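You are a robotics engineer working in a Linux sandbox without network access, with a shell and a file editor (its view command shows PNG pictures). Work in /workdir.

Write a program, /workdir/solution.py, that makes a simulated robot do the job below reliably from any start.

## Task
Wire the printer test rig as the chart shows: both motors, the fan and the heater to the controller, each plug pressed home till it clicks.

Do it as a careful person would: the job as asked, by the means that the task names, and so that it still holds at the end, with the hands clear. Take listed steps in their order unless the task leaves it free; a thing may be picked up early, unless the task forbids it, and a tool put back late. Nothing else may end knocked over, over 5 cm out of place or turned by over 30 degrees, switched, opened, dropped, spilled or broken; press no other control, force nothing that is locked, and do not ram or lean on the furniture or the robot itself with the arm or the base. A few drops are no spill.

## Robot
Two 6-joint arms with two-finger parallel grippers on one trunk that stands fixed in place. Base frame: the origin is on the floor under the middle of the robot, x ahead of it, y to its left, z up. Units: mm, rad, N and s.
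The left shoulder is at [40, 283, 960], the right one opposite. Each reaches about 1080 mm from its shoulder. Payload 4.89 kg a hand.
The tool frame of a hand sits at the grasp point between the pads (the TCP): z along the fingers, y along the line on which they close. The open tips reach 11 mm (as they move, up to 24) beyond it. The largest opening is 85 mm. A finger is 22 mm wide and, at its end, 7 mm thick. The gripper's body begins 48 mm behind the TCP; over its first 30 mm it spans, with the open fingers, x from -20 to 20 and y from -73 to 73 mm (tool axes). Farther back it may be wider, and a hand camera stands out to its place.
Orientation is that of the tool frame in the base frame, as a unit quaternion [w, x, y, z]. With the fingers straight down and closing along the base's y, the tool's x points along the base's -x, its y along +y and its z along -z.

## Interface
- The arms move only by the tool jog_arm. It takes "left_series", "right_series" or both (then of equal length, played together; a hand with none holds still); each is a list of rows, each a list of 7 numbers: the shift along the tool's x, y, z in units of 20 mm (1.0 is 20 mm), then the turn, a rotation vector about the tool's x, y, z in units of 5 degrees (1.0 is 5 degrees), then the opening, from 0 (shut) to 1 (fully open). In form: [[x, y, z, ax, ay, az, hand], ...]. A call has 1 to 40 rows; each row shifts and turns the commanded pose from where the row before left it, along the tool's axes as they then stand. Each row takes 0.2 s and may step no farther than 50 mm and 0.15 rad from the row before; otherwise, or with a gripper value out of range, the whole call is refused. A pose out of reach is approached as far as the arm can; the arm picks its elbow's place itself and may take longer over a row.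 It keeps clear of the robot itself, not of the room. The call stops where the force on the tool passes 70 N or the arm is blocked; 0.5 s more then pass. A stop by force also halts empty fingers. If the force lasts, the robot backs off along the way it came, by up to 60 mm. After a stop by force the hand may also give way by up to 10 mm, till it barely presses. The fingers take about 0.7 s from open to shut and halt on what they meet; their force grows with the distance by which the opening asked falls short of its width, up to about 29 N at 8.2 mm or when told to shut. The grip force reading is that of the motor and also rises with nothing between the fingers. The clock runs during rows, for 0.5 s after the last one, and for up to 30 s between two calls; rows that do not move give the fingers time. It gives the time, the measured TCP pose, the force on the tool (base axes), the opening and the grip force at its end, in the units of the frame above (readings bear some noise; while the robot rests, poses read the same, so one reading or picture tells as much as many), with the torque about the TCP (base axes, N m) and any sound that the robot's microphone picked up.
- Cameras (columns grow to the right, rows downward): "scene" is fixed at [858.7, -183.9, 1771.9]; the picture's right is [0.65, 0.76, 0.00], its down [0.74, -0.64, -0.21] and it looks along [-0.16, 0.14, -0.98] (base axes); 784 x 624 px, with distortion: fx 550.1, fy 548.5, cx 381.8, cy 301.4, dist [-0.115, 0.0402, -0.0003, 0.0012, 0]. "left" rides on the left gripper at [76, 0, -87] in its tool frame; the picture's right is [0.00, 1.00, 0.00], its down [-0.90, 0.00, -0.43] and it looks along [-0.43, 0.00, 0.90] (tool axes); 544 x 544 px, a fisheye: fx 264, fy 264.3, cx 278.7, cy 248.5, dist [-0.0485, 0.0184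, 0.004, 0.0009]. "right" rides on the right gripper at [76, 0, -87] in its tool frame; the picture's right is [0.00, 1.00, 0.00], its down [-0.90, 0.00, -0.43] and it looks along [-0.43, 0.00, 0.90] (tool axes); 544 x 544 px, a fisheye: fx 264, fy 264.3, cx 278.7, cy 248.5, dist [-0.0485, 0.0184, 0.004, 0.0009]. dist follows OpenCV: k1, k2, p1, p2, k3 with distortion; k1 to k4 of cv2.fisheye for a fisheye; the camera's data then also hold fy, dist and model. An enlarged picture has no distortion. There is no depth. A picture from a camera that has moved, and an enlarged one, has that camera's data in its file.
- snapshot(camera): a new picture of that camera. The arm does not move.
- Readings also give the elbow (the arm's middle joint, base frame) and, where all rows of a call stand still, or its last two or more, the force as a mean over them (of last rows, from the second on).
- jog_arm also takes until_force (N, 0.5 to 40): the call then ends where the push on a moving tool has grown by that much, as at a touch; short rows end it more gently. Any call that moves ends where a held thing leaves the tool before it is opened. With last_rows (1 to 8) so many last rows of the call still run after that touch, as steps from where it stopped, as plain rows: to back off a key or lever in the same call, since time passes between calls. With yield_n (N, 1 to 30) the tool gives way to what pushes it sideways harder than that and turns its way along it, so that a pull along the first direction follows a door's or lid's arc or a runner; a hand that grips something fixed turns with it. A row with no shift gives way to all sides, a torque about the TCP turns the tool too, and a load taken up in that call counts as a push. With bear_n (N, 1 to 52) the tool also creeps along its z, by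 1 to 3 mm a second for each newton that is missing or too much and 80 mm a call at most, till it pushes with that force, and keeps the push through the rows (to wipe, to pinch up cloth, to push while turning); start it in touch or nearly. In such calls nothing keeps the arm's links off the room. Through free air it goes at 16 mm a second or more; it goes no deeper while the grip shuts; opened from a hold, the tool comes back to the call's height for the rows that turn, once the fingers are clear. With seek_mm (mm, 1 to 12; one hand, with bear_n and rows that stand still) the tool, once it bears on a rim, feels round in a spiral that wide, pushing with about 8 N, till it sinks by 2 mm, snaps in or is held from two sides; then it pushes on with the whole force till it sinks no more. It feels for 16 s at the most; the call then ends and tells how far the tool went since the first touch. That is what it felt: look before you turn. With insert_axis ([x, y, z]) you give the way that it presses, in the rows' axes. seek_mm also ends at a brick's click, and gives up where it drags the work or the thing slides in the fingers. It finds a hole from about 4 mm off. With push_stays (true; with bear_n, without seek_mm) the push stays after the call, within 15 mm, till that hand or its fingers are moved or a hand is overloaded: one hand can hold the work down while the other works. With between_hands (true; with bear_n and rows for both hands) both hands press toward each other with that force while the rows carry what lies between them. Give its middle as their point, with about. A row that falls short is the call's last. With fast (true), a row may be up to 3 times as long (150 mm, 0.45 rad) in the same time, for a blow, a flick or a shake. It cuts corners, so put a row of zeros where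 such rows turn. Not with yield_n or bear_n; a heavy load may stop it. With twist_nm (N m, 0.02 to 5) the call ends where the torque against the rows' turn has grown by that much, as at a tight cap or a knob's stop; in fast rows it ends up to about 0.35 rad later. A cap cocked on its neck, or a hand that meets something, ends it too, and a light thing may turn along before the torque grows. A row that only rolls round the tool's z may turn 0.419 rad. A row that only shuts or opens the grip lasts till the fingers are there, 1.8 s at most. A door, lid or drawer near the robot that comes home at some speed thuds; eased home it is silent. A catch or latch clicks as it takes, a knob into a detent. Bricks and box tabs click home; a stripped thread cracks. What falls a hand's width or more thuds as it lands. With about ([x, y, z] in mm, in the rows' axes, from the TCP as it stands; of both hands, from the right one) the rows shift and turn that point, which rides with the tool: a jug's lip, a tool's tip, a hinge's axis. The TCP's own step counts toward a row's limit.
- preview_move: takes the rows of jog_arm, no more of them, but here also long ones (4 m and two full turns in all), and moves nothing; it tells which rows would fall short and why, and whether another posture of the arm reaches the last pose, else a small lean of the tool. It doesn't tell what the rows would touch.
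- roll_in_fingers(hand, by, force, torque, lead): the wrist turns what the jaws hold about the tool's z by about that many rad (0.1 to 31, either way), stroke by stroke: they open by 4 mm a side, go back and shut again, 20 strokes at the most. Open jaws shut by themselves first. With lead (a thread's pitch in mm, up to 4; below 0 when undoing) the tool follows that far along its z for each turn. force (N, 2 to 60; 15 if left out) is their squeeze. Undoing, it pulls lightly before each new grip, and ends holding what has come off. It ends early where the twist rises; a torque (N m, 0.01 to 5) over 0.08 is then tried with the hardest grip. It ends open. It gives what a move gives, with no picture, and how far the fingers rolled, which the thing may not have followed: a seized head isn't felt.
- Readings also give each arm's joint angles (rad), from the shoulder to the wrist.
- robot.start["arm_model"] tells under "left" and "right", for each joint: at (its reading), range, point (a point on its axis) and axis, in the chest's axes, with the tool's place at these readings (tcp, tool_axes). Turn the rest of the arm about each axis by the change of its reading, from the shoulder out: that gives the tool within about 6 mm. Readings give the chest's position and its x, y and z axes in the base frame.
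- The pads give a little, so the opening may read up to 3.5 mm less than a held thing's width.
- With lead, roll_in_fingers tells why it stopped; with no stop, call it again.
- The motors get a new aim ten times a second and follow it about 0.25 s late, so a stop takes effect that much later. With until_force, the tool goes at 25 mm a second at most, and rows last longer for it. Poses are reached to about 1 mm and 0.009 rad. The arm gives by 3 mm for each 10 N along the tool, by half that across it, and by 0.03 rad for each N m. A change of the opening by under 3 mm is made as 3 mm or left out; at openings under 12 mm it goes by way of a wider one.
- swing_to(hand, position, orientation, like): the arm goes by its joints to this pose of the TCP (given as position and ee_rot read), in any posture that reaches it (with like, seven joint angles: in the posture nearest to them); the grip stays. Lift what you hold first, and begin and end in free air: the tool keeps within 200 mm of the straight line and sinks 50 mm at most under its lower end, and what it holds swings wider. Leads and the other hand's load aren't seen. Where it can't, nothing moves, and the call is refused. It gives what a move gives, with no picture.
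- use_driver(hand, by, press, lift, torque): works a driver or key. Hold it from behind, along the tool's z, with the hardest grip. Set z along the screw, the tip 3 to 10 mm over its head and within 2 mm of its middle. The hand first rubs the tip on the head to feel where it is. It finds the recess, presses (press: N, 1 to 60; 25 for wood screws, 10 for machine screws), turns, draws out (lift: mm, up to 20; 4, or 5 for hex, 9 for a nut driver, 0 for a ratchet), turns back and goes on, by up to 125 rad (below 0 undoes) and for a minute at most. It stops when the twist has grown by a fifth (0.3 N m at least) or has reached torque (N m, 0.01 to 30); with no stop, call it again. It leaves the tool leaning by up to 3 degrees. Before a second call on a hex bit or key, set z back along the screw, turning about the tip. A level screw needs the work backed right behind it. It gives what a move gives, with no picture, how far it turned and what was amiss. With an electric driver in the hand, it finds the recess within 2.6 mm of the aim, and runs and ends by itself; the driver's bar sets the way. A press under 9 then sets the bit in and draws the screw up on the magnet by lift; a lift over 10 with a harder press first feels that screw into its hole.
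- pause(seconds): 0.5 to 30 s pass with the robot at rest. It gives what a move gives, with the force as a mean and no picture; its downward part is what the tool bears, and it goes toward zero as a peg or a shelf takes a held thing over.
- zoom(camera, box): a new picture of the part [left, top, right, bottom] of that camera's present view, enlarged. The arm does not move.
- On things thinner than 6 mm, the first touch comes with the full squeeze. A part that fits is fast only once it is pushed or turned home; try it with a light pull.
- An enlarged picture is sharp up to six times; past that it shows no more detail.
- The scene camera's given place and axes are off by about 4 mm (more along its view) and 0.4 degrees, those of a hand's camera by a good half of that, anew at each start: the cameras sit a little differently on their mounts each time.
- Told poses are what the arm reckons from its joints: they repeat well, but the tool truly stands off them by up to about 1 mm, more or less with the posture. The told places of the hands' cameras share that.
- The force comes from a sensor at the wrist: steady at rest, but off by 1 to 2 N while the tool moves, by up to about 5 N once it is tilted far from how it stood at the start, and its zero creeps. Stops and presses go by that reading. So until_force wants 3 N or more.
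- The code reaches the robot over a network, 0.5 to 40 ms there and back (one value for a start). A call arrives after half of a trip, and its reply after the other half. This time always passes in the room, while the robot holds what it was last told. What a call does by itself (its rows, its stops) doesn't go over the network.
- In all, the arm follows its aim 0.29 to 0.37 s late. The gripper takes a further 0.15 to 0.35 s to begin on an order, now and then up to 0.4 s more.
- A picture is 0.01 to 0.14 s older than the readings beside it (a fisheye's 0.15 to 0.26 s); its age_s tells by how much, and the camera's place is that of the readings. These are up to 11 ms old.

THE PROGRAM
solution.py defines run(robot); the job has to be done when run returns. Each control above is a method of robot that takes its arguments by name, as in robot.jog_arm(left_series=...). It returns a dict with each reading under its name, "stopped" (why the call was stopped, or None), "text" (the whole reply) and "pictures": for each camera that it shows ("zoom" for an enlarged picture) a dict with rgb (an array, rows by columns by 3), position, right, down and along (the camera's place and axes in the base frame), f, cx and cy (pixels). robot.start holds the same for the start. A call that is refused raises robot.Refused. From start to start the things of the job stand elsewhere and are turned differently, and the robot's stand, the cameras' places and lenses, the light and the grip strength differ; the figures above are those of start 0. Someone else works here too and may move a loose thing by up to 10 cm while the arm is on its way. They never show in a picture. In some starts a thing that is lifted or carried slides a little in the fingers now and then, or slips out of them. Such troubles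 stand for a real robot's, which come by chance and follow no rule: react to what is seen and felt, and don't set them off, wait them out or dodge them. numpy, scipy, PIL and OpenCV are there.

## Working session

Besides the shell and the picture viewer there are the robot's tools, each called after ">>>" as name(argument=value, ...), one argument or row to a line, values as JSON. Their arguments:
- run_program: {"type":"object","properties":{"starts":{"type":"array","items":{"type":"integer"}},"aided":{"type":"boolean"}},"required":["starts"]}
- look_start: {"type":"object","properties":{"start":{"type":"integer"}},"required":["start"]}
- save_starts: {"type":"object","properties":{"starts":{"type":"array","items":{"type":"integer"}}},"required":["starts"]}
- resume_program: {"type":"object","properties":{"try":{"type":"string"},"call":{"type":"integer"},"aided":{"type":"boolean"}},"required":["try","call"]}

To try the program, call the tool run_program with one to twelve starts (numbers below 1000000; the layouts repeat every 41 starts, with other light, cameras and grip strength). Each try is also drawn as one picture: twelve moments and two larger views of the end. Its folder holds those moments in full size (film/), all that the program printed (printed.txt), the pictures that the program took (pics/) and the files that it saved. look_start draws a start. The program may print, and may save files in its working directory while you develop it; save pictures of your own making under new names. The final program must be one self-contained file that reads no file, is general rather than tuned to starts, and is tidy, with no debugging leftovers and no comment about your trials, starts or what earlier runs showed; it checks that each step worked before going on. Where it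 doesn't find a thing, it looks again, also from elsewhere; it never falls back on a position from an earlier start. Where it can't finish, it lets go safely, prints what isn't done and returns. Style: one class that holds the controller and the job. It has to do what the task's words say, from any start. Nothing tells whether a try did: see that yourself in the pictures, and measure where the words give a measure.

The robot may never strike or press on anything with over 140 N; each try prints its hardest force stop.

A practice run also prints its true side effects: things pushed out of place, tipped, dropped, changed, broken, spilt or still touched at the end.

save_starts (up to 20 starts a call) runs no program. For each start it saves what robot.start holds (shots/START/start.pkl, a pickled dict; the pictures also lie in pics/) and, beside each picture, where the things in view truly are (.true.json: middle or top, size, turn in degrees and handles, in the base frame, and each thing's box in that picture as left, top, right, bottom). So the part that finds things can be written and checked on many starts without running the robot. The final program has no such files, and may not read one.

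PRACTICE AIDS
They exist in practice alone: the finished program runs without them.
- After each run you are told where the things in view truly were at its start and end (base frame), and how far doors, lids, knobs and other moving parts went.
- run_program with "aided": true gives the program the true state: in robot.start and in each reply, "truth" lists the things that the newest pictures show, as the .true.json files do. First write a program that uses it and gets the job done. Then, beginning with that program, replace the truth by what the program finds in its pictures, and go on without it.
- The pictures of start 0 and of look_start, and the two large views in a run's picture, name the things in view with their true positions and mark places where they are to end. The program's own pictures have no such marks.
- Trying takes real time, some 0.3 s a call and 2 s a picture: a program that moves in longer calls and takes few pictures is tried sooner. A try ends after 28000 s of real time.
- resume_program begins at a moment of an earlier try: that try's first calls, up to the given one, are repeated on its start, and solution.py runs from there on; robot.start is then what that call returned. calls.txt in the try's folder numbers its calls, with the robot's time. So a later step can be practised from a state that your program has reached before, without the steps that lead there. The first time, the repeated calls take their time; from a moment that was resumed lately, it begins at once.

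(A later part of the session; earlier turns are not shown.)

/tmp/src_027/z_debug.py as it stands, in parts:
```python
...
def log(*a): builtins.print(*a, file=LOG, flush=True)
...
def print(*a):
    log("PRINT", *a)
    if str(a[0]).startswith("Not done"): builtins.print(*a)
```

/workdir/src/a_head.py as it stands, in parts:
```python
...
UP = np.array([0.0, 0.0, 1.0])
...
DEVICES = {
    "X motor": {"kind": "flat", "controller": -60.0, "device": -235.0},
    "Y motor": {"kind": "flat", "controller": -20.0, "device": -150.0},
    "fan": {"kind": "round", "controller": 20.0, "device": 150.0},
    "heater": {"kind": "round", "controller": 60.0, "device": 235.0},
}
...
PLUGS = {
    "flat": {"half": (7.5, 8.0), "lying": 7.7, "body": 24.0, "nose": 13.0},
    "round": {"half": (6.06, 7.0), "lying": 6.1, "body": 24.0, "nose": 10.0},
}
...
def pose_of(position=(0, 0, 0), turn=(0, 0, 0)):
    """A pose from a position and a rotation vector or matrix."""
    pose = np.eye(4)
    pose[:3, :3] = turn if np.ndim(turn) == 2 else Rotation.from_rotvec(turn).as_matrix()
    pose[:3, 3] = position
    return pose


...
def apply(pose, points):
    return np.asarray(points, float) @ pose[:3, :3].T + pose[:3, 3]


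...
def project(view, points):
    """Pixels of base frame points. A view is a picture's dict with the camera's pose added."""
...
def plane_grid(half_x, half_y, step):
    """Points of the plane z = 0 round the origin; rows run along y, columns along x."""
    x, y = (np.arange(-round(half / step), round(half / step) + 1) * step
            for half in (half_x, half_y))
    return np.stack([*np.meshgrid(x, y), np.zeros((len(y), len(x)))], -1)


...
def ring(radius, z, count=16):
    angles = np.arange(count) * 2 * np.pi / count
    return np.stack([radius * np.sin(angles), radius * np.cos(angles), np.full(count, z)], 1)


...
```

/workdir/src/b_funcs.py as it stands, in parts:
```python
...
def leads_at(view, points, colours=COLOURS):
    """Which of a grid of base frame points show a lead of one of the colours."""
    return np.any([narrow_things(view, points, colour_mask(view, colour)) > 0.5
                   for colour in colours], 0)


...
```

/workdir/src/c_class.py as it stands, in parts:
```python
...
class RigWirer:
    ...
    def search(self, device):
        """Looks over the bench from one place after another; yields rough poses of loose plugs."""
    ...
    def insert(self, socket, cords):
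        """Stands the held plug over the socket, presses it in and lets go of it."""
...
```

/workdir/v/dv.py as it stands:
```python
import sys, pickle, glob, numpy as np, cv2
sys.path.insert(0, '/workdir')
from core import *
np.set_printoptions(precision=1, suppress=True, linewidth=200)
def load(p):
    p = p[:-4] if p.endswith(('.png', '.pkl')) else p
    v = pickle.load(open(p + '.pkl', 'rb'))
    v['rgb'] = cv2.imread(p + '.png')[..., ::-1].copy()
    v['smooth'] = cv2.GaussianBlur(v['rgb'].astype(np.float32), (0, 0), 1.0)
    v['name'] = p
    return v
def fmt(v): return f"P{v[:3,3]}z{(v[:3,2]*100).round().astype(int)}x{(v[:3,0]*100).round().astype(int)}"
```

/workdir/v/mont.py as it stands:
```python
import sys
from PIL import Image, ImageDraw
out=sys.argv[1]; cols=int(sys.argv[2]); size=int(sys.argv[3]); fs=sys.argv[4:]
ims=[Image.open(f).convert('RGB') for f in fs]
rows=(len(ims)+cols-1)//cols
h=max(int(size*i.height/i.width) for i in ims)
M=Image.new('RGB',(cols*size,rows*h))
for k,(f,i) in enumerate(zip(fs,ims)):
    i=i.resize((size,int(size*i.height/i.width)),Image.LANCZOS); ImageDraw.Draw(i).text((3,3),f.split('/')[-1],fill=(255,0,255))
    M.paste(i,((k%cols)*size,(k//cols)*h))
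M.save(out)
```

View /tmp/m.png

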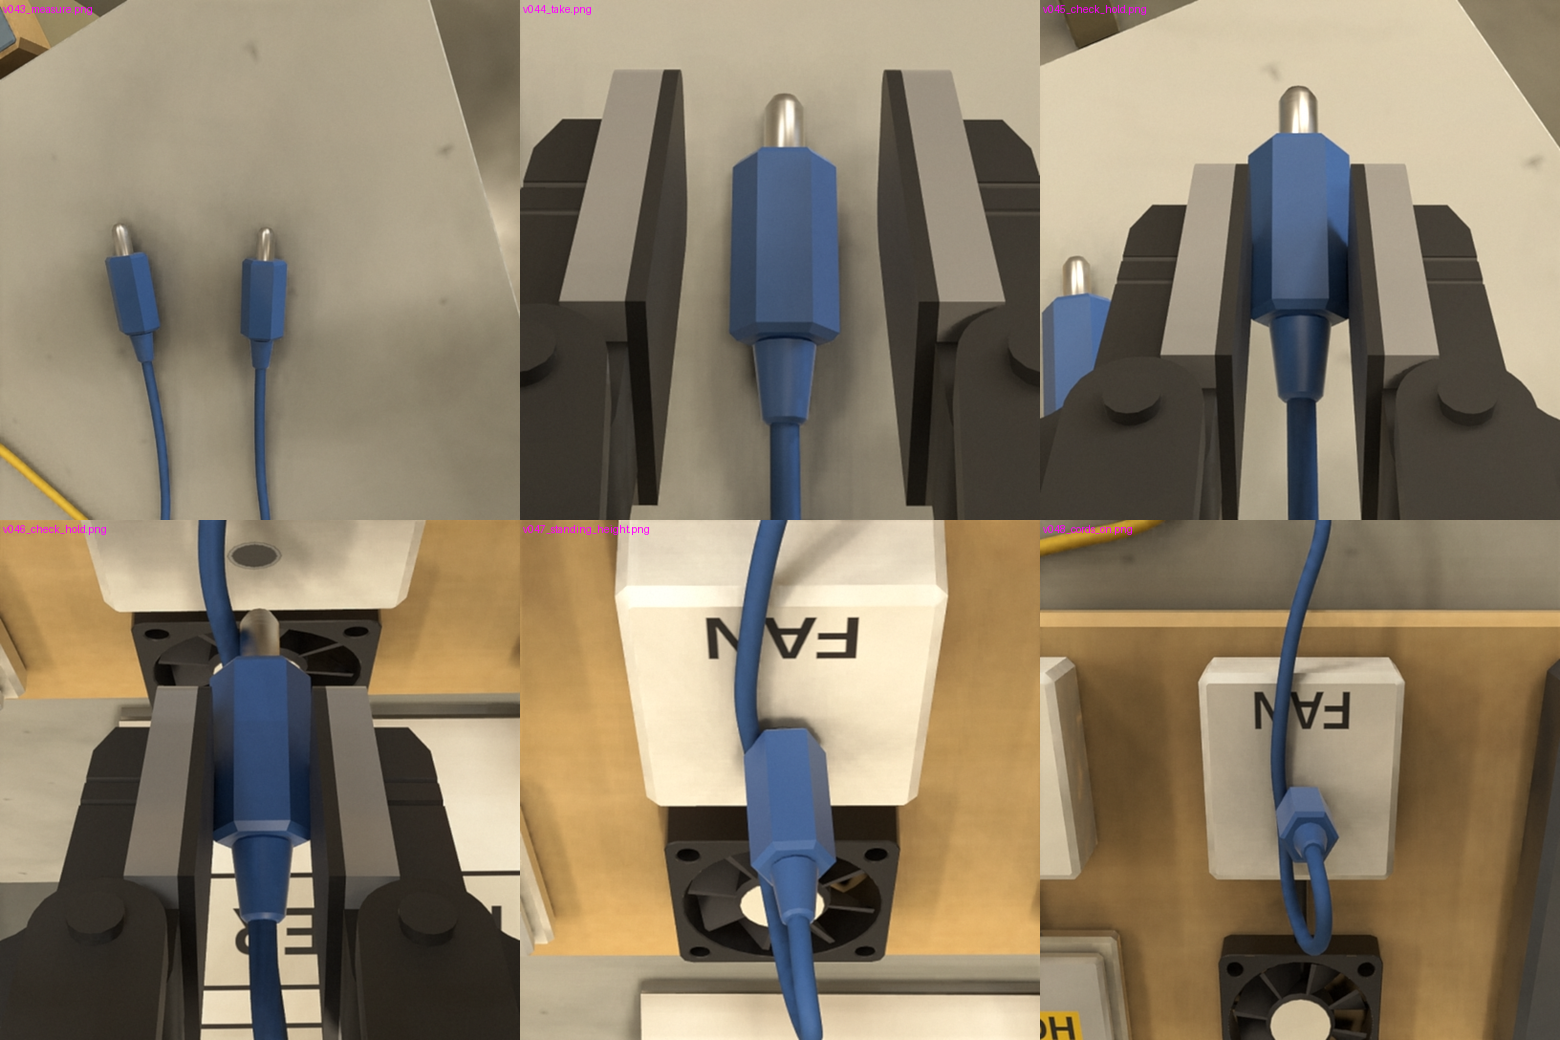

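```bash
cd /workdir && ls runs | tr '\n' ' '; df -h /workdir | tail -1; grep -c "> press_from_behind" runs/02[7-9]*/log.txt runs/03*/log.txt | grep -v ":0"; grep -h -B1 "< standing_height" runs/036_start84/log.txt | grep -v "^--" | paste - - | cut -c1-150; grep -h -B1 "< standing_height" runs/02[7-9]*/log.txt runs/03[01]*/log.txt | grep -v "^--" | paste - - | python3 -c "
import sys,re,numpy as np
R=[]
for l in sys.stdin:
    m=re.search(r',(\d\.\d+)\]\s+< standing_height (\S+)',l)
    if m: R.append((float(m[1]),float(m[2])))
R=np.array(R); print(len(R)); 
for lo,hi in ((.5,.6),(.6,.7),(.7,.8),(.8,.9),(.9,1.01)):
    s=R[(R[:,0]>=lo)&(R[:,0]<hi),1]; print(lo,len(s),np.percentile(s,[0,5,50,95,100]).round(2) if len(s) else '')
"
```

```text
002_start0 003_start0 004_start0 005_start0 006_start0 007_start0 008_start0 009_start0 009_start10 009_start3 009_start8 010_start0 011_start0 012_start1 012_start10 012_start15 012_start2 012_start4 012_start5 012_start6 012_start7 013_start0 014_start0 015_start0 016_start10 016_start15 016_start3 016_start5 017_start15 017_start3 017_start5 017_start6 018_start3 019_start1 019_start10 019_start15 019_start2 019_start5 019_start6 020_start5 021_start5 022_start2 023_start1 024_start5 025_start2 026_start1 027_start1 027_start10 027_start15 027_start2 027_start5 027_start6 028_start41 028_start45 028_start48 028_start49 028_start50 028_start52 028_start53 028_start54 028_start55 028_start57 028_start58 028_start59 029_start42 030_start43 030_start44 030_start46 030_start47 030_start51 030_start56 030_start60 030_start82 030_start83 030_start86 030_start88 030_start99 031_start47 031_start82 032_start82 033_start82 034_start82 035_start82 036_start84 /dev/vda        252G  6.3G   75G   8% /
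runs/027_start10/log.txt:1
runs/027_start15/log.txt:1
runs/028_start57/log.txt:1
runs/030_start43/log.txt:2
runs/030_start99/log.txt:1
runs/036_start84/log.txt:8
< fit_plug [P[480.7  81.9 780.9]z[   0    0 -100]x[100   0   0],1.00]	< standing_height 0.06
< fit_plug [P[610.7  81.9 781. ]z[   0    0 -100]x[100   1   0],1.00]	< standing_height 0.11
< fit_plug [P[395.4  81.9 781.4]z[   0    0 -100]x[100   0   0],1.00]	< standing_height 0.51
< fit_plug [P[570.5  82.  780.7]z[   0    0 -100]x[100   1   0],1.00]	< standing_height -0.18
< fit_plug [P[780.   82.1 783.4]z[   7    2 -100]x[100   0   7],0.82]	< standing_height 2.55
< fit_plug [P[780.   81.8 783.5]z[   7    2 -100]x[ 91 -42   5],0.82]	< standing_height 2.59
< fit_plug [P[780.1  82.1 783.8]z[   6    2 -100]x[100  -1   6],0.82]	< standing_height 2.92
< fit_plug [P[780.1  82.3 783.5]z[   6    1 -100]x[89 46  6],0.82]	< standing_height 2.63
< fit_plug [P[779.9  82.1 783.5]z[   6    1 -100]x[100  -1   6],0.82]	< standing_height 2.59
< fit_plug [P[779.9  82.3 783.2]z[   7    1 -100]x[88 46  6],0.81]	< standing_height 2.37
< fit_plug [P[780.   82.1 783.5]z[   7    1 -100]x[100   0   7],0.82]	< standing_height 2.61
< fit_plug [P[780.1  82.2 783.8]z[   7    1 -100]x[89 46  6],0.82]	< standing_height 2.88
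< fit_plug [P[780.1  82.2 783.3]z[   6    1 -100]x[89 46  6],0.82]	< standing_height 2.47
< fit_plug [P[780.2  82.  783.6]z[   6    1 -100]x[100   0   6],0.82]	< standing_height 2.71
< fit_plug [P[780.1  82.2 784.1]z[   7    2 -100]x[100   1   7],0.82]	< standing_height 3.22
< fit_plug [P[650.6  82.2 781.6]z[   0    2 -100]x[100   0   0],1.00]	< standing_height 0.77
< fit_plug [P[865.6  82.3 781.4]z[   0    3 -100]x[ 91 -42  -1],0.91]	< standing_height 0.51
< fit_plug [P[690.2  82.2 781.2]z[   0    1 -100]x[ 95 -30   0],0.86]	< standing_height 0.28
< fit_plug [P[570.6  81.9 780.8]z[   0    0 -100]x[100   1   0],1.00]	< standing_height -0.03
< fit_plug [P[395.4  81.9 781.4]z[   0    0 -100]x[100   0   0],1.00]	< standing_height 0.50
< fit_plug [P[610.6  81.8 781. ]z[   0    1 -100]x[100   1   0],1.00]	< standing_height 0.11
< fit_plug [P[480.6  81.8 781.1]z[   0    0 -100]x[100   0   0],1.00]	< standing_height 0.20
< fit_plug [P[650.5  82.1 781.6]z[   0    2 -100]x[100   1   0],1.00]	< standing_height 0.71
< fit_plug [P[690.2  82.2 781.4]z[   0    1 -100]x[ 95 -31   0],0.89]	< standing_height 0.52
< fit_plug [P[865.5  82.3 781.5]z[   0    4 -100]x[ 91 -42  -1],0.89]	< standing_height 0.58
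< fit_plug [P[779.7  82.2 784.2]z[   7    2 -100]x[100   1   7],0.74]	< standing_height 3.28
< fit_plug [P[781.1  82.4 778. ]z[   6    2 -100]x[ 93 -36   5],0.62]	< standing_height -2.87
< fit_plug [P[570.8  82.  780.9]z[   0    0 -100]x[100   1   0],0.99]	< standing_height 0.04
< fit_plug [P[395.5  81.9 781.1]z[   0    0 -100]x[100   0   0],1.00]	< standing_height 0.24
< fit_plug [P[610.5  82.  780.7]z[  -1    0 -100]x[100   4  -1],1.00]	< standing_height -0.18
< fit_plug [P[480.8  81.9 781.1]z[   0    0 -100]x[100   0   0],1.00]	< standing_height 0.25
< fit_plug [P[650.9  82.1 781.4]z[   0    2 -100]x[100  -1   0],1.00]	< standing_height 0.52
< fit_plug [P[780.7  82.4 783.4]z[   4    0 -100]x[ 93 -36   3],0.55]	< standing_height 2.49
< fit_plug [P[690.6  82.5 781.3]z[   0    2 -100]x[100   5   0],0.97]	< standing_height 0.38
< fit_plug [P[865.4  82.2 781.4]z[   3    3 -100]x[ 91 -41   1],0.95]	< standing_height 0.52
< fit_plug [P[780.9  82.3 778.2]z[   5    2 -100]x[ 93 -36   4],0.58]	< standing_height -2.68
< fit_plug [P[781.   82.1 781. ]z[   3    0 -100]x[99 12  3],0.64]	< standing_height 0.17
< fit_plug [P[570.4  81.9 780.8]z[   0    0 -100]x[100   1   0],1.00]	< standing_height -0.08
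< fit_plug [P[395.5  81.9 781.1]z[   0    0 -100]x[100   0   0],1.00]	< standing_height 0.18
< fit_plug [P[610.7  81.9 781. ]z[   0    0 -100]x[100   1   0],1.00]	< standing_height 0.10
< fit_plug [P[480.8  81.8 781.1]z[   0    0 -100]x[100   0   0],1.00]	< standing_height 0.23
< fit_plug [P[650.4  82.1 781.9]z[   0    2 -100]x[100   0   0],1.00]	< standing_height 1.00
< fit_plug [P[781.1  82.5 780.6]z[   4    1 -100]x[ 93 -36   3],0.67]	< standing_height -0.24
< fit_plug [P[690.5  82.5 781.4]z[   0    2 -100]x[100   4   0],0.98]	< standing_height 0.53
< fit_plug [P[865.4  82.1 781.6]z[   3    3 -100]x[ 91 -41   1],0.96]	< standing_height 0.75
323
0.5 0 
0.6 5 [-0.44 -0.31  0.3   0.81  0.9 ]
0.7 11 [-0.65 -0.5   0.27  0.92  1.23]
0.8 39 [-0.84 -0.36  0.28  0.82  2.09]
0.9 268 [-0.87 -0.48  0.14  0.89  2.24]
```

```bash
cd /workdir && for r in 027_start10 027_start15 028_start57 030_start43 030_start99; do echo == $r; grep -B24 -A16 "> press_from_behind" runs/$r/log.txt | grep -v "truth in tool" | sed -E 's/z\[[^]]*\]x\[[^]]*\]//' | cut -c1-120 | head -42; done 2>&1 | head -220
```

```text
== 027_start10
> check_hold #302
    pic v059_check_hold
< fit_held [P[914.5 182.4 798.7],0.00,0.58]
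    305 t513.5 P[903.2 164.1 823.4] F [-1.7  0.1 -0.1] w 14.5 23.8 
> press 811.68 20 #305
    306 t514.9 P[903.5 164.  820.1] F [-1.7 -0.3  1. ] w 14.0 23.9 
    307 t516.0 P[903.3 164.1 819.3] F [-1.9 -0.4  2.9] w 14.0 23.5 
    308 t517.1 P[903.4 163.8 818. ] F [-2.7 -1.   5.3] w 14.0 23.5 
    309 t518.2 P[903.4 163.8 817.8] F [-3.2 -0.8  6.4] w 14.0 23.1 
    310 t519.3 P[903.1 163.8 816.5] F [-0.9  0.2  7.8] w 14.0 24.2 
    311 t520.4 P[903.  163.7 816. ] F [-1.3  0.4  9.7] w 14.0 23.7 
    312 t521.6 P[903.7 163.5 815.4] F [-1.2 -0.7 12.3] w 14.0 23.9 
    313 t522.7 P[904.2 163.2 815. ] F [-1.8 -1.5 15.3] w 14.0 23.6 
    314 t524.0 P[904.9 163.4 814.7] F [-0.4 -1.5 18.7] w 14.0 23.7 
    315 t525.1 P[904.8 163.2 812.4] F [-0.7 -0.2 18.2] w 14.0 23.2 
    316 t526.2 P[904.6 163.4 809.8] F [-0.5  0.  19.2] w 14.0 24.2 
    317 t527.4 P[904.4 163.6 808. ] F [-0.9  0.  19.9] w 14.0 23.7 
    318 t528.9 P[904.  163.5 808.2] F [2.4 1.6 6.3] w 14.0 24.1 
< press True
> let_go [heater,device] #318
    319 t531.2 P[904.  163.4 808.2] F [-1.4 -0.1  0.5] w 26.5 0.1 
    320 t532.5 P[889.4 139.7 840.1] F [-1.7  0.1  0.3] w 26.5 0.1 
    321 t538.6 P[890.9 140.2 974. ] F [-1.6 -0.1  0. ] w 26.5 0.0 {'until_force': 4}
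> press_from_behind [heater,device] 3.00 #321
    322 t543.6 P[903.8 181.8 885.7] F [-2.  -1.1  0.5] w 26.5 0.1 
    323 t546.3 P[903.8 181.9 836.6] F [-1.6 -0.9  0.9] w 26.5 0.0 {'until_force': 6}
    324 t548.2 P[903.7 181.9 836.8] F [-1.8 -0.2  1.2] w 9.5 0.6 
> press 829.07 27 #324
    325 t550.3 P[904.1 181.9 833.9] F [-1.8 -0.8  3.3] w 8.8 0.0 
    326 t551.4 P[904.  181.9 833.6] F [-2.1 -0.8  6.1] w 8.8 0.0 
    327 t552.5 P[904.2 182.1 833.5] F [-1.7 -0.8  8.7] w 8.8 0.0 
    328 t553.7 P[903.6 181.6 833. ] F [-1.4 -0.9 10.8] w 8.8 0.1 
    329 t554.8 P[904.  181.8 832.6] F [-1.4 -1.3 12. ] w 8.8 0.0 
    330 t555.9 P[903.8 182.1 831.9] F [-1.7 -1.2 14.4] w 8.8 0.1 
    331 t557.0 P[903.3 181.6 827.9] F [-3.2 -2.6 12.5] w 8.8 0.0  heard: snap
    332 t558.1 P[903.5 181.6 828.1] F [-2.  -1.3  6.3] w 8.8 0.2 
< press True
> let_go [heater,device] #332
    333 t560.5 P[903.4 181.6 828.3] F [-2.  -0.7  0.2] w 25.5 0.0 
    334 t561.8 P[869.1 181.1 853.9] F [-1.7 -0.6  0.5] w 25.5 0.2 
== 027_start15
< way_in [[0. 0. 0.]]
    48 t70.2 P[460.8  -9.3 880.7] F [-0.2  2.5  0.4] w 16.4 39.4 
    49 t72.0 P[461.8  82.  878.6] F [0.6 2.2 0. ] w 16.4 39.8 
    50 t73.5 P[461.5  81.  830.5] F [ 0.2  2.2 -0.1] w 16.4 39.4 
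> check_hold #50
    pic v016_check_hold
< fit_held [P[480.4  81.2 801.4],0.00,0.71]
    53 t77.3 P[458.7  81.7 822.2] F [0.9 2.4 0.1] w 16.4 39.8 
> press 808.14 20 #53
    54 t78.5 P[458.2  81.9 819.8] F [-0.1  1.6  3. ] w 16.4 40.7 
    55 t79.5 P[457.5  81.7 818. ] F [-0.9  1.6  4.5] w 16.4 40.4 
    56 t80.5 P[457.3  81.4 817.4] F [-1.8  2.1  7.5] w 16.4 39.9 
    57 t81.5 P[457.1  81.3 816.2] F [-1.7  2.5 10.5] w 16.4 40.3 
    58 t82.5 P[456.9  81.4 814.3] F [ 0.8  1.4 12. ] w 16.4 39.8 
    59 t83.5 P[457.1  81.5 813.7] F [ 0.4  1.1 15.2] w 16.4 39.5 
    60 t84.5 P[456.9  81.4 813.3] F [ 0.2  0.6 19.5] w 16.4 39.9 
    61 t85.5 P[456.7  81.3 812.7] F [ 0.4  0.4 23.7] w 16.1 39.7 
    62 t86.9 P[457.5  81.4 814.1] F [ 2.3  5.8 -1.9] w 16.1 39.7 
< press True
> let_go [Y motor,device] #62
    63 t89.2 P[457.5  81.4 814.2] F [0.8 2.7 0.7] w 25.9 0.1 
    64 t90.5 P[418.8  80.  839.1] F [ 1.   2.8 -0.2] w 25.5 0.1 
    65 t96.5 P[419.9  80.8 969. ] F [ 0.7  2.  -0.1] w 25.9 0.0 {'until_force': 4}
> press_from_behind [Y motor,device] 5.96 #65
    66 t101.2 P[480.2  82.3 889.4] F [-0.2  0.3  0.4] w 25.9 0.0 
    67 t103.8 P[480.   81.7 838.5] F [0.1 0.  0.7] w 25.5 0.1 {'until_force': 6}
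    68 t105.6 P[479.9  81.8 838.4] F [-0.1  0.2  0.4] w 7.7 0.0 
> press 828.97 27 #68
    69 t106.8 P[479.8  81.6 834.5] F [-0.2  0.   0.8] w 7.7 0.1 
    70 t107.8 P[479.9  81.7 834.4] F [-0.3 -0.4  4.7] w 7.7 0.3 
    71 t108.8 P[480.2  82.1 834.1] F [-0.8 -0.9  6.5] w 7.7 0.3 
    72 t109.8 P[480.2  81.7 833. ] F [-0.5 -0.3  9.9] w 7.7 0.3 
    73 t110.8 P[480.3  81.9 832.6] F [-2.  -2.  12.3] w 7.7 0.1 
    74 t111.8 P[480.3  81.7 828.4] F [-1.   0.2  7.7] w 7.7 0.1  heard: snap
    75 t112.8 P[480.   80.8 828.5] F [-0.6 -0.1 -0.1] w 7.7 0.0 
< press True
> let_go [Y motor,device] #75
    76 t114.6 P[480.   80.9 828.5] F [-0.4  0.5 -0.7] w 25.5 0.0 
    77 t116.0 P[479.6  80.8 873.5] F [-0.3  0.2 -0.3] w 25.5 0.1 
    78 t122.0 P[ 479.7   81.1 1003.1] F [-0.3  0.4 -0.2] w 25.5 0.0 {'until_force': 4}
== 028_start57
    pic v016_check_hold
< fit_held [P[480.6  30.4 801.5],0.00,0.70]
    53 t81.0 P[457.9  30.9 823.4] F [ 1.1 -0.4  1. ] w 16.3 38.0 
> press 808.38 20 #53
    54 t82.4 P[457.9  31.2 820. ] F [1.3 0.  1.2] w 16.3 37.8 
    55 t83.5 P[457.8  31.3 818.6] F [ 1.4 -0.6  4.5] w 16.3 38.0 
    56 t84.6 P[457.7  31.2 818.5] F [ 0.7 -1.7  8.9] w 16.3 37.8 
    57 t85.6 P[457.5  31.2 818.3] F [ 0.4 -2.1 13.6] w 16.3 37.9 
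> twist_in #57
    58 t86.5 P[457.5  31.7 818. ] F [ 1.5 -1.7 13.6] w 16.0 37.6 
    59 t87.3 P[458.1  32.7 818.1] F [ 1.7 -4.2 12.6] w 16.3 37.9 
    60 t88.4 P[457.8  29.6 815.3] F [ 0.7 -1.2  6.4] w 16.0 37.4 
< twist_in True
    61 t89.5 P[457.8  29.5 815.2] F [ 0.7 -0.2  8.6] w 16.0 37.7 
    62 t90.5 P[457.6  29.5 815. ] F [ 0.1 -0.7 12.4] w 16.0 37.6 
    63 t91.6 P[457.4  29.5 814.5] F [ 0.5 -1.6 19. ] w 16.0 37.8 
    64 t92.7 P[457.3  29.6 814. ] F [ 0.9 -1.8 22.4] w 16.0 37.5 
    65 t94.1 P[458.   29.6 814.3] F [ 1.8  1.3 -0.5] w 16.0 37.3 
< press True
> let_go [Y motor,device] #65
    66 t96.4 P[456.9  29.2 815.4] F [ 0.5 -0.3  0.9] w 25.8 0.1 
    67 t97.8 P[422.8  27.2 843.8] F [ 0.7 -0.5  0.9] w 25.8 0.0 
    68 t103.9 P[422.   26.4 973.6] F [ 0.4 -0.2  0.6] w 25.8 0.0 {'until_force': 4}
> press_from_behind [Y motor,device] 5.92 #68
    69 t108.6 P[480.5  31.9 887.6] F [-0.6 -0.4  0.4] w 25.8 0.1 
    70 t111.2 P[480.3  31.3 838.6] F [-0.2 -0.2  0.5] w 25.8 0.2 {'until_force': 6}
    71 t113.1 P[480.2  31.3 838.6] F [-0.2 -0.3  0.5] w 7.6 0.1 
> press 828.43 27 #71
    72 t114.3 P[480.4  31.  834.6] F [-0.6 -0.5  0.4] w 7.6 0.1 
    73 t115.4 P[480.4  31.4 834.3] F [-1.1  0.2  4.3] w 7.6 0.0 
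    74 t116.5 P[480.2  31.7 833.8] F [-1.5  0.6  6.9] w 7.6 0.7 
    75 t117.5 P[480.5  32.  832.9] F [-1.7 -0.9 10.3] w 7.6 0.1 
    76 t118.6 P[480.1  31.7 832.4] F [-1.5  0.  12.8] w 8.0 0.0 
    77 t119.7 P[480.2  31.9 831.7] F [-1.6 -0.3 16. ] w 8.0 0.5 
    78 t120.7 P[480.2  32.1 827.9] F [-1.1 -0.2 13.1] w 8.0 0.7  heard: snap
    79 t122.0 P[479.6  31.1 828. ] F [0.8 0.5 1.6] w 8.0 0.5 
< press True
> let_go [Y motor,device] #79
    80 t124.0 P[479.5  31.  828. ] F [-0.2 -0.5  0.8] w 25.8 0.1 
    81 t125.5 P[479.1  31.2 872.8] F [-0.1 -0.6 -0.1] w 25.8 0.0 
== 030_start43
    511 t828.9 P[649.4  12.2 920.9] F [0.5 0.7 1.6] w 25.5 0.0 
    pic v110_standing_height
< fit_plug [P[649.2  82.  781.2],1.00]
< standing_height 0.45
> standing_height [fan,device] #513
    514 t831.5 P[779.9  12.2 921.5] F [0.8 0.6 0.6] w 25.5 0.1 
    pic v111_standing_height
< fit_plug [P[780.3  81.6 782.4],0.93]
< standing_height 1.68
> standing_height [heater,device] #516
    517 t834.2 P[864.3  12.1 920.7] F [0.6 0.8 0.7] w 25.5 0.1 
    pic v112_standing_height
< fit_plug [P[864.7  81.8 781.1],0.86]
< standing_height 0.37
> connect [fan,device] #519
> cords_on [fan,device] #519
    520 t837.3 P[780.2 100.  936.5] F [ 1.  -0.3  0.1] w 25.5 0.1 
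    pic v113_cords_on
< cords_on 0 210
> standing_height [fan,device] #522
    523 t840.3 P[780.   12.5 920.8] F [0.2 0.5 0.1] w 25.5 0.0 
    pic v114_standing_height
< fit_plug [P[779.8  81.6 783. ],0.94]
< standing_height 2.21
> press_from_behind [fan,device] 2.21 #525
    526 t848.0 P[779.6  80.5 884.8] F [ 1.3 -0.4  0.6] w 25.5 0.1 
    527 t850.7 P[779.3  82.4 835.1] F [ 1.  -0.6 -0.1] w 25.5 0.1 {'until_force': 6}
    528 t852.8 P[779.   82.3 835. ] F [0.9 0.1 0.8] w 8.1 1.9 
> press 828.75 27 #528
    529 t854.0 P[779.2  83.  833.1] F [ 0.6 -0.3  4.7] w 7.5 0.8 
    530 t855.1 P[779.3  83.3 830.8] F [-0.1  0.4  3.8] w 7.5 0.0 
    531 t856.2 P[779.5  83.  830.1] F [0.5 0.9 5.3] w 7.5 0.8 
    532 t857.3 P[779.8  83.7 829.4] F [-0.1  0.9  8. ] w 7.5 1.2 
    533 t858.4 P[779.6  83.9 828.5] F [0.6 1.2 9. ] w 7.5 0.8 
    534 t859.4 P[779.8  84.2 828.1] F [ 0.8  1.  11.5] w 8.4 2.7 
    535 t860.5 P[779.7  84.3 827.7] F [-0.1  3.1 15.1] w 9.3 4.6 
    536 t861.6 P[779.8  84.8 827.5] F [-1.6  0.7 20.7] w 9.3 5.0 
    537 t862.7 P[779.7  84.8 827.5] F [-0.9  0.8 24.2] w 9.6 5.0 
    538 t863.8 P[779.9  84.9 827.5] F [-1.1  0.7 27.2] w 9.6 5.8 
    539 t864.9 P[779.9  84.9 827.4] F [-1.1  0.9 31.7] w 9.6 5.6 
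    540 t866.5 P[779.6  84.4 827.8] F [2.8 2.4 9. ] w 9.3 5.4 
--
== 030_start99
    331 t549.1 P[779.   11.2 920.2] F [-0.9 -0.2 -2.1] w 26.5 0.1 
    pic v064_standing_height
< fit_plug [P[779.8  80.8 780.6],1.00]
< standing_height 1.03
> standing_height [heater,controller] #333
    334 t551.6 P[689.2  11.5 920. ] F [-0.1  0.  -1.8] w 26.5 0.2 
    pic v065_standing_height
< fit_plug [P[689.7  80.8 780.7],1.00]
< standing_height 1.13
> standing_height [heater,device] #336
    337 t554.6 P[864.2  11.4 919.5] F [-0.5 -0.4 -1.8] w 26.5 0.2 
    pic v066_standing_height
< fit_plug [P[864.9  81.1 780.6],0.92]
< standing_height 1.00
> connect [fan,controller] #339
> cords_on [fan,controller] #339
    340 t557.9 P[650.5  99.7 933.5] F [-0.3  0.4 -0.1] w 26.5 0.0 
    pic v067_cords_on
< cords_on 0 229
> standing_height [fan,controller] #342
    343 t560.9 P[650.   11.  920.1] F [-0.2 -0.4 -1.5] w 26.5 0.1 
    pic v068_standing_height
< fit_plug [P[649.7  80.9 781.1],1.00]
< standing_height 1.49
> press_from_behind [fan,controller] 1.49 #345
    346 t568.5 P[649.8  81.3 883.7] F [-0.9  0.2  0. ] w 26.5 0.2 
    347 t571.3 P[649.8  80.1 833. ] F [-0.3  0.4  0.6] w 26.5 0.1 {'until_force': 6}
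    348 t573.2 P[649.8  80.1 833.1] F [-0.2  0.4  0.5] w 8.8 0.3 
> press 827.57 27 #348
    349 t574.5 P[650.2  80.1 829. ] F [-0.5  0.8  0.8] w 8.8 0.0 
    350 t575.5 P[650.   80.4 827.2] F [-0.8  0.8  1.1] w 9.2 0.4 
    351 t576.6 P[650.1  80.4 827. ] F [-1.1  0.4  3.8] w 8.8 0.5 
    352 t577.7 P[649.9  80.3 826.9] F [-0.9  1.   7.4] w 8.8 0.1 
    353 t578.8 P[650.   80.4 826.8] F [-1.4  0.5 11.3] w 8.8 0.1 
    354 t579.9 P[649.9  80.5 826.7] F [-1.1 -1.7 15.2] w 8.8 0.2 
    355 t581.0 P[650.1  80.6 826.7] F [-2.9 -0.7 19. ] w 9.2 0.6 
    356 t582.1 P[649.9  80.6 826.4] F [-1.2 -1.4 22.8] w 9.2 0.3 
    357 t583.2 P[649.8  80.5 826.3] F [-2.5 -2.5 28.2] w 9.2 1.6 
    358 t584.9 P[649.8  80.3 826.8] F [0.1 1.6 4.2] w 8.8 0.1 
< press True
> let_go [fan,controller] #358
```

```bash
cd /workdir && cat > /tmp/cb.py <<'EOF'
import sys, re, glob
sys.path.insert(0,'/workdir/v')
from dv import *
out=[]
for run in sorted(glob.glob('runs/02[78]_*')+glob.glob('runs/029*')+glob.glob('runs/03[016]_*')):
    L=open(run+'/log.txt').read().split('\n')
    sock=None; inins=False
    for i,l in enumerate(L):
        m=re.match(r'> insert \[(.*),(.*)\]',l)
        if m: sock=(m[1],m[2]); inins=True; way=L[i+2]
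        if l.startswith('> connect'): inins=False
        m=re.match(r'\s+pic (v\d+_check_hold)',l)
        if m and inins:
            v=load(run+'/d/'+m[1])
            fl=next(x for x in L[i:] if x.startswith('< fit_held'))
            P=np.array(re.search(r'P\[([^]]*)\]',fl)[1].split(),float)
            pose=v['rig']@pose_of((DEVICES[sock[0]][sock[1]],0,0))
            plug=pose_of(P)
            kind=DEVICES[sock[0]]['kind']
            r=12.5 if kind=='flat' else 8.5
            rgb=v['rgb'].copy()
            for pts in (np.vstack([ring(r,0),ring(r,40)]), np.vstack([ring(r-4.5,0),ring(r-4.5,-PLUGS[kind]['nose'])])):
                px=project(v,apply(plug,pts)).astype(np.int32)
                cv2.fillConvexPoly(rgb,cv2.convexHull(px),(0,0,0))
            w=dict(v,rgb=rgb)
            grid=plane_grid(50,50,1.0)
            c=grid[leads_at(w,apply(pose,grid+2*UP))]
            n=int(np.sum(abs(c).max(1)<12))
            out.append((n,run,m[1],sock,len(way)>30))
            if n>=4:
                px=project(v,apply(pose,[[-12,-12,2],[12,-12,2],[12,12,2],[-12,12,2]])).astype(np.int32)
                im=rgb.copy(); cv2.polylines(im,[px],True,(255,0,255),1)
                cv2.imwrite(f'/tmp/cb/{n:03d}_{run[5:]}_{m[1][:4]}.png',im[...,::-1])
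print(len(out))
for o in sorted(out,reverse=True):
    if o[0]>=4: print(o)
EOF
mkdir -p /tmp/cb; rm -f /tmp/cb/*; python3 /tmp/cb.py
```

```text
277
(256, 'runs/028_start55', 'v034_check_hold', ('X motor', 'controller'), False)
(199, 'runs/028_start48', 'v034_check_hold', ('X motor', 'controller'), False)
(195, 'runs/027_start5', 'v034_check_hold', ('X motor', 'controller'), False)
(184, 'runs/028_start45', 'v047_check_hold', ('X motor', 'controller'), False)
(176, 'runs/036_start84', 'v037_check_hold', ('X motor', 'controller'), False)
(175, 'runs/030_start51', 'v034_check_hold', ('X motor', 'controller'), False)
(175, 'runs/028_start53', 'v034_check_hold', ('X motor', 'controller'), False)
(166, 'runs/028_start41', 'v034_check_hold', ('X motor', 'controller'), False)
(164, 'runs/030_start46', 'v034_check_hold', ('X motor', 'controller'), False)
(158, 'runs/028_start54', 'v034_check_hold', ('X motor', 'controller'), False)
(155, 'runs/028_start59', 'v034_check_hold', ('X motor', 'controller'), False)
(155, 'runs/027_start2', 'v034_check_hold', ('X motor', 'controller'), False)
(149, 'runs/027_start10', 'v034_check_hold', ('X motor', 'controller'), True)
(139, 'runs/028_start52', 'v034_check_hold', ('X motor', 'controller'), False)
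(125, 'runs/028_start48', 'v059_check_hold', ('heater', 'device'), False)
(121, 'runs/028_start58', 'v052_check_hold', ('X motor', 'controller'), False)
(120, 'runs/027_start1', 'v034_check_hold', ('X motor', 'controller'), False)
(116, 'runs/031_start82', 'v037_check_hold', ('X motor', 'controller'), False)
(114, 'runs/030_start43', 'v126_check_hold', ('heater', 'controller'), True)
(111, 'runs/030_start82', 'v034_check_hold', ('X motor', 'controller'), False)
(108, 'runs/030_start88', 'v056_check_hold', ('fan', 'controller'), True)
(97, 'runs/030_start43', 'v034_check_hold', ('X motor', 'controller'), False)
(97, 'runs/028_start49', 'v022_check_hold', ('Y motor', 'controller'), False)
(91, 'runs/030_start43', 'v058_check_hold', ('heater', 'controller'), True)
(91, 'runs/027_start1', 'v061_check_hold', ('heater', 'controller'), True)
(88, 'runs/027_start6', 'v061_check_hold', ('fan', 'controller'), True)
(86, 'runs/028_start50', 'v022_check_hold', ('Y motor', 'controller'), False)
(75, 'runs/036_start84', 'v046_check_hold', ('fan', 'device'), False)
(74, 'runs/030_start88', 'v044_check_hold', ('X motor', 'controller'), True)
(71, 'runs/028_start50', 'v034_check_hold', ('X motor', 'controller'), False)
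(65, 'runs/030_start82', 'v070_check_hold', ('heater', 'controller'), False)
(55, 'runs/031_start82', 'v077_check_hold', ('heater', 'controller'), True)
(52, 'runs/027_start6', 'v031_check_hold', ('Y motor', 'controller'), False)
(51, 'runs/030_start83', 'v034_check_hold', ('X motor', 'controller'), False)
(47, 'runs/027_start6', 'v037_check_hold', ('Y motor', 'controller'), False)
(31, 'runs/036_start84', 'v082_check_hold', ('heater', 'controller'), True)
(27, 'runs/030_start99', 'v034_check_hold', ('X motor', 'controller'), False)
(27, 'runs/030_start43', 'v052_check_hold', ('heater', 'device'), False)
(20, 'runs/030_start44', 'v040_check_hold', ('X motor', 'controller'), False)
(18, 'runs/030_start86', 'v034_check_hold', ('X motor', 'controller'), False)
(14, 'runs/028_start57', 'v034_check_hold', ('X motor', 'controller'), False)
```

```bash
cd /workdir && python3 v/mont.py /tmp/m.png 6 300 $(ls /tmp/cb/*.png | sort -r | awk 'NR<=3 || NR==9|| NR>=14' | head -30)
```

```text
(no output)
```

View /tmp/m.png

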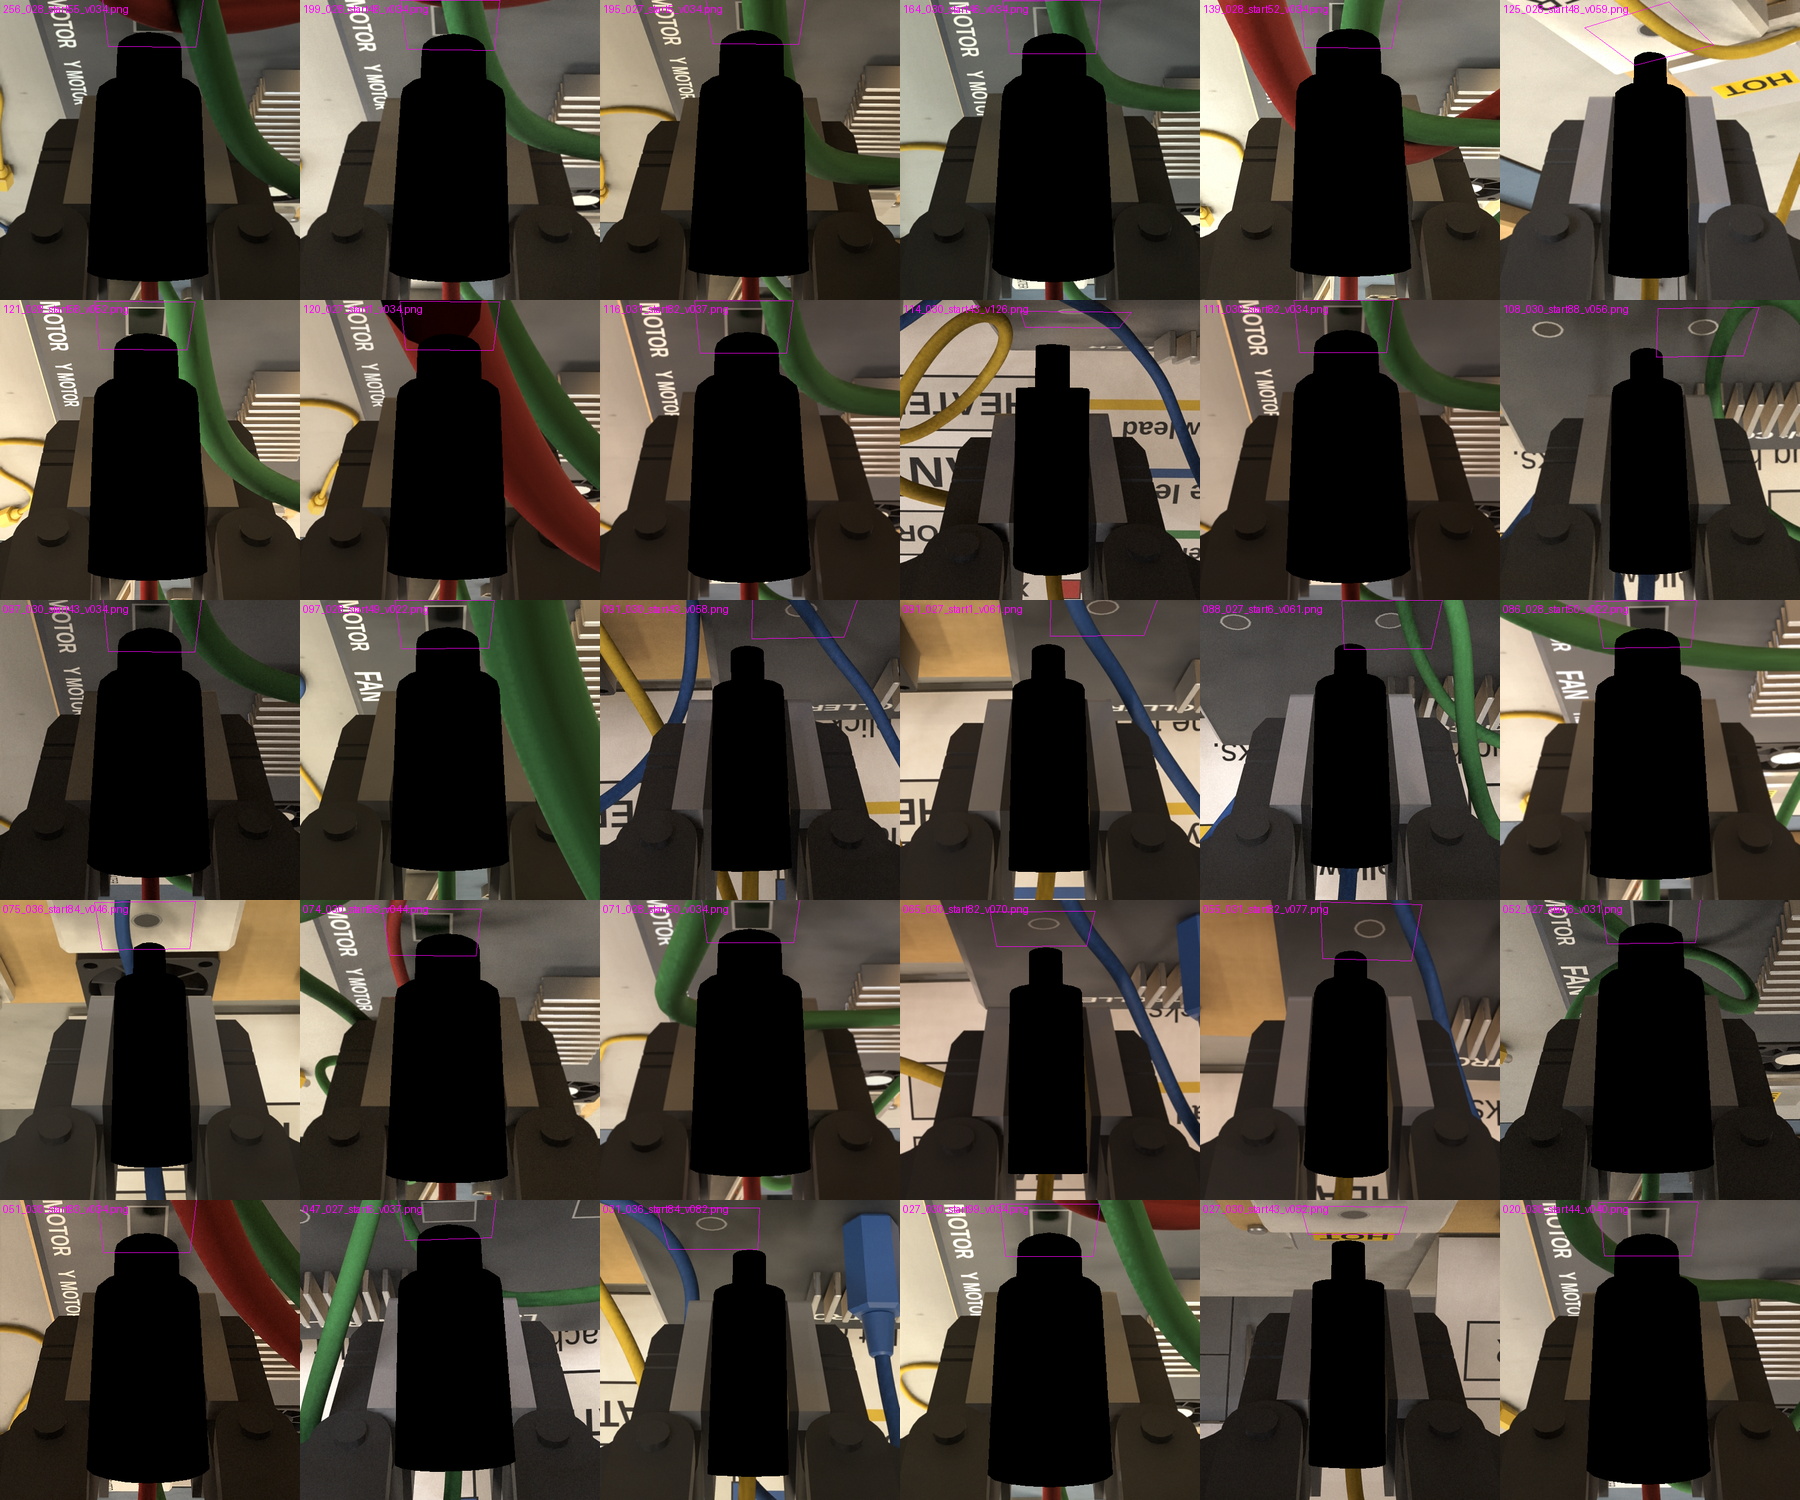

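```bash
cd /workdir && grep -n -E "^> connect|< standing_height|PRINT|heard|> press_from" runs/030_start43/log.txt | sed -E 's/P\[.*heard/ heard/' | cut -c1-110 | tr '\n' ';' | sed 's/; */; /g' | fold -w 4000; echo; tail -25 runs/030_start43/printed.txt | cut -c1-250; ls runs/030_start43/d | grep standing | grep png | tr '\n' ' '
```

```text
31:> connect [Y motor,device] #29; 78:    61 t86.5  heard: snap; 85:> connect [Y motor,controller] #65; 133:    98 t144.4  heard: snap; 140:> connect [X motor,device] #102; 187:    134 t208.4  heard: snap; 194:> connect [X motor,controller] #138; 242:    171 t267.0  heard: snap; 249:> connect [fan,device] #175; 296:    207 t332.1  heard: snap; 303:> connect [fan,controller] #211; 351:    243 t385.9  heard: snap; 358:> connect [heater,device] #247; 405:    279 t452.1  heard: snap; 412:> connect [heater,controller] #283; 460:    316 t511.6  heard: snap; 463:    318 t514.5  heard: pop; 466:PRINT heater controller: something lies under the plug; 471:PRINT Putting down: a pose is out of reach; 475:> connect [heater,controller] #322; 518:PRINT heater controller: the fingers missed the cord; 522:> connect [heater,controller] #358; 571:PRINT heater controller: the arm was stopped: stopped in row 2 (right hand): the force on the tool changed; 575:> connect [heater,controller] #399; 622:PRINT heater controller: the fingers missed the cord; 626:> connect [heater,controller] #438; 673:PRINT heater controller: the plug lay awkwardly and was moved; 677:> connect [heater,controller] #479; 705:PRINT heater controller: something is in the fingers' way; 713:< standing_height -0.47; 718:< standing_height -0.11; 723:< standing_height -0.32; 728:< standing_height -0.48; 733:< standing_height 0.45; 738:< standing_height 1.68; 743:< standing_height 0.37;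 744:> connect [fan,device] #519; 753:< standing_height 2.21; 754:> press_from_behind [fan,device] 2.21 #525; 780:< standing_height 0.30; 781:> connect [heater,controller] #546; 807:PRINT heater controller: the arm was stopped: stopped in row 27 (right hand): the force on the tool change; 811:> connect [heater,controller] #569; 857:    600 t975.4  heard: snap; 868:< standing_height -0.39; 873:< standing_height -0.21; 878:< standing_height -0.29; 883:< standing_height -0.13; 888:< standing_height 0.63; 893:< standing_height 0.02; 898:< standing_height 0.09; 903:< standing_height 2.09; 904:> connect [heater,device] #628; 913:< standing_height 2.24; 914:> press_from_behind [heater,device] 2.24 #634; 940:< standing_height 0.15; 945:< standing_height -0.31; 950:< standing_height -0.30; 955:< standing_height -0.30; 960:< standing_height -0.23; 965:< standing_height 0.76; 970:< standing_height 0.62; 975:< standing_height 0.05; 980:< standing_height 0.15; 
v060_standing_height.png v061_standing_height.png v062_standing_height.png v070_standing_height.png v071_standing_height.png v072_standing_height.png v081_standing_height.png v082_standing_height.png v083_standing_height.png v092_standing_height.png v093_standing_height.png v094_standing_height.png v106_standing_height.png v107_standing_height.png v108_standing_height.png v109_standing_height.png v110_standing_height.png v111_standing_height.png v112_standing_height.png v114_standing_height.png v115_standing_height.png v127_standing_height.png v128_standing_height.png v129_standing_height.png v130_standing_height.png v131_standing_height.png v132_standing_height.png v133_standing_height.png v134_standing_height.png v136_standing_height.png v137_standing_height.png v138_standing_height.png v139_standing_height.png v140_standing_height.png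 v141_standing_height.png v142_standing_height.png v143_standing_height.png v144_standing_height.png v145_standing_height.png 
```

```bash
cd /workdir && python3 - <<'EOF'
s=open('/tmp/cb.py').read()
s=s.replace("cv2.fillConvexPoly(rgb,cv2.convexHull(px),(0,0,0))","pass").replace("grid+2*UP))]","grid+3*UP),{dict(zip(DEVICES,('red','green','blue','yellow')))[sock[0]]})]")
open('/tmp/cb2.py','w').write(s)
EOF
rm -f /tmp/cb/*; python3 /tmp/cb2.py
```

```text
277
(257, 'runs/028_start50', 'v022_check_hold', ('Y motor', 'controller'), False)
(139, 'runs/028_start55', 'v034_check_hold', ('X motor', 'controller'), False)
(123, 'runs/028_start48', 'v059_check_hold', ('heater', 'device'), False)
(109, 'runs/027_start6', 'v031_check_hold', ('Y motor', 'controller'), False)
(93, 'runs/028_start49', 'v022_check_hold', ('Y motor', 'controller'), False)
(91, 'runs/030_start43', 'v052_check_hold', ('heater', 'device'), False)
(85, 'runs/027_start1', 'v034_check_hold', ('X motor', 'controller'), False)
(77, 'runs/036_start84', 'v046_check_hold', ('fan', 'device'), False)
(73, 'runs/030_start88', 'v044_check_hold', ('X motor', 'controller'), True)
(58, 'runs/027_start6', 'v037_check_hold', ('Y motor', 'controller'), False)
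(45, 'runs/030_start83', 'v034_check_hold', ('X motor', 'controller'), False)
(43, 'runs/030_start44', 'v028_check_hold', ('Y motor', 'controller'), False)
(18, 'runs/030_start99', 'v034_check_hold', ('X motor', 'controller'), False)
(16, 'runs/030_start56', 'v028_check_hold', ('Y motor', 'controller'), False)
(5, 'runs/030_start60', 'v022_check_hold', ('Y motor', 'controller'), False)
(5, 'runs/028_start54', 'v034_check_hold', ('X motor', 'controller'), False)
(5, 'runs/028_start48', 'v034_check_hold', ('X motor', 'controller'), False)
```

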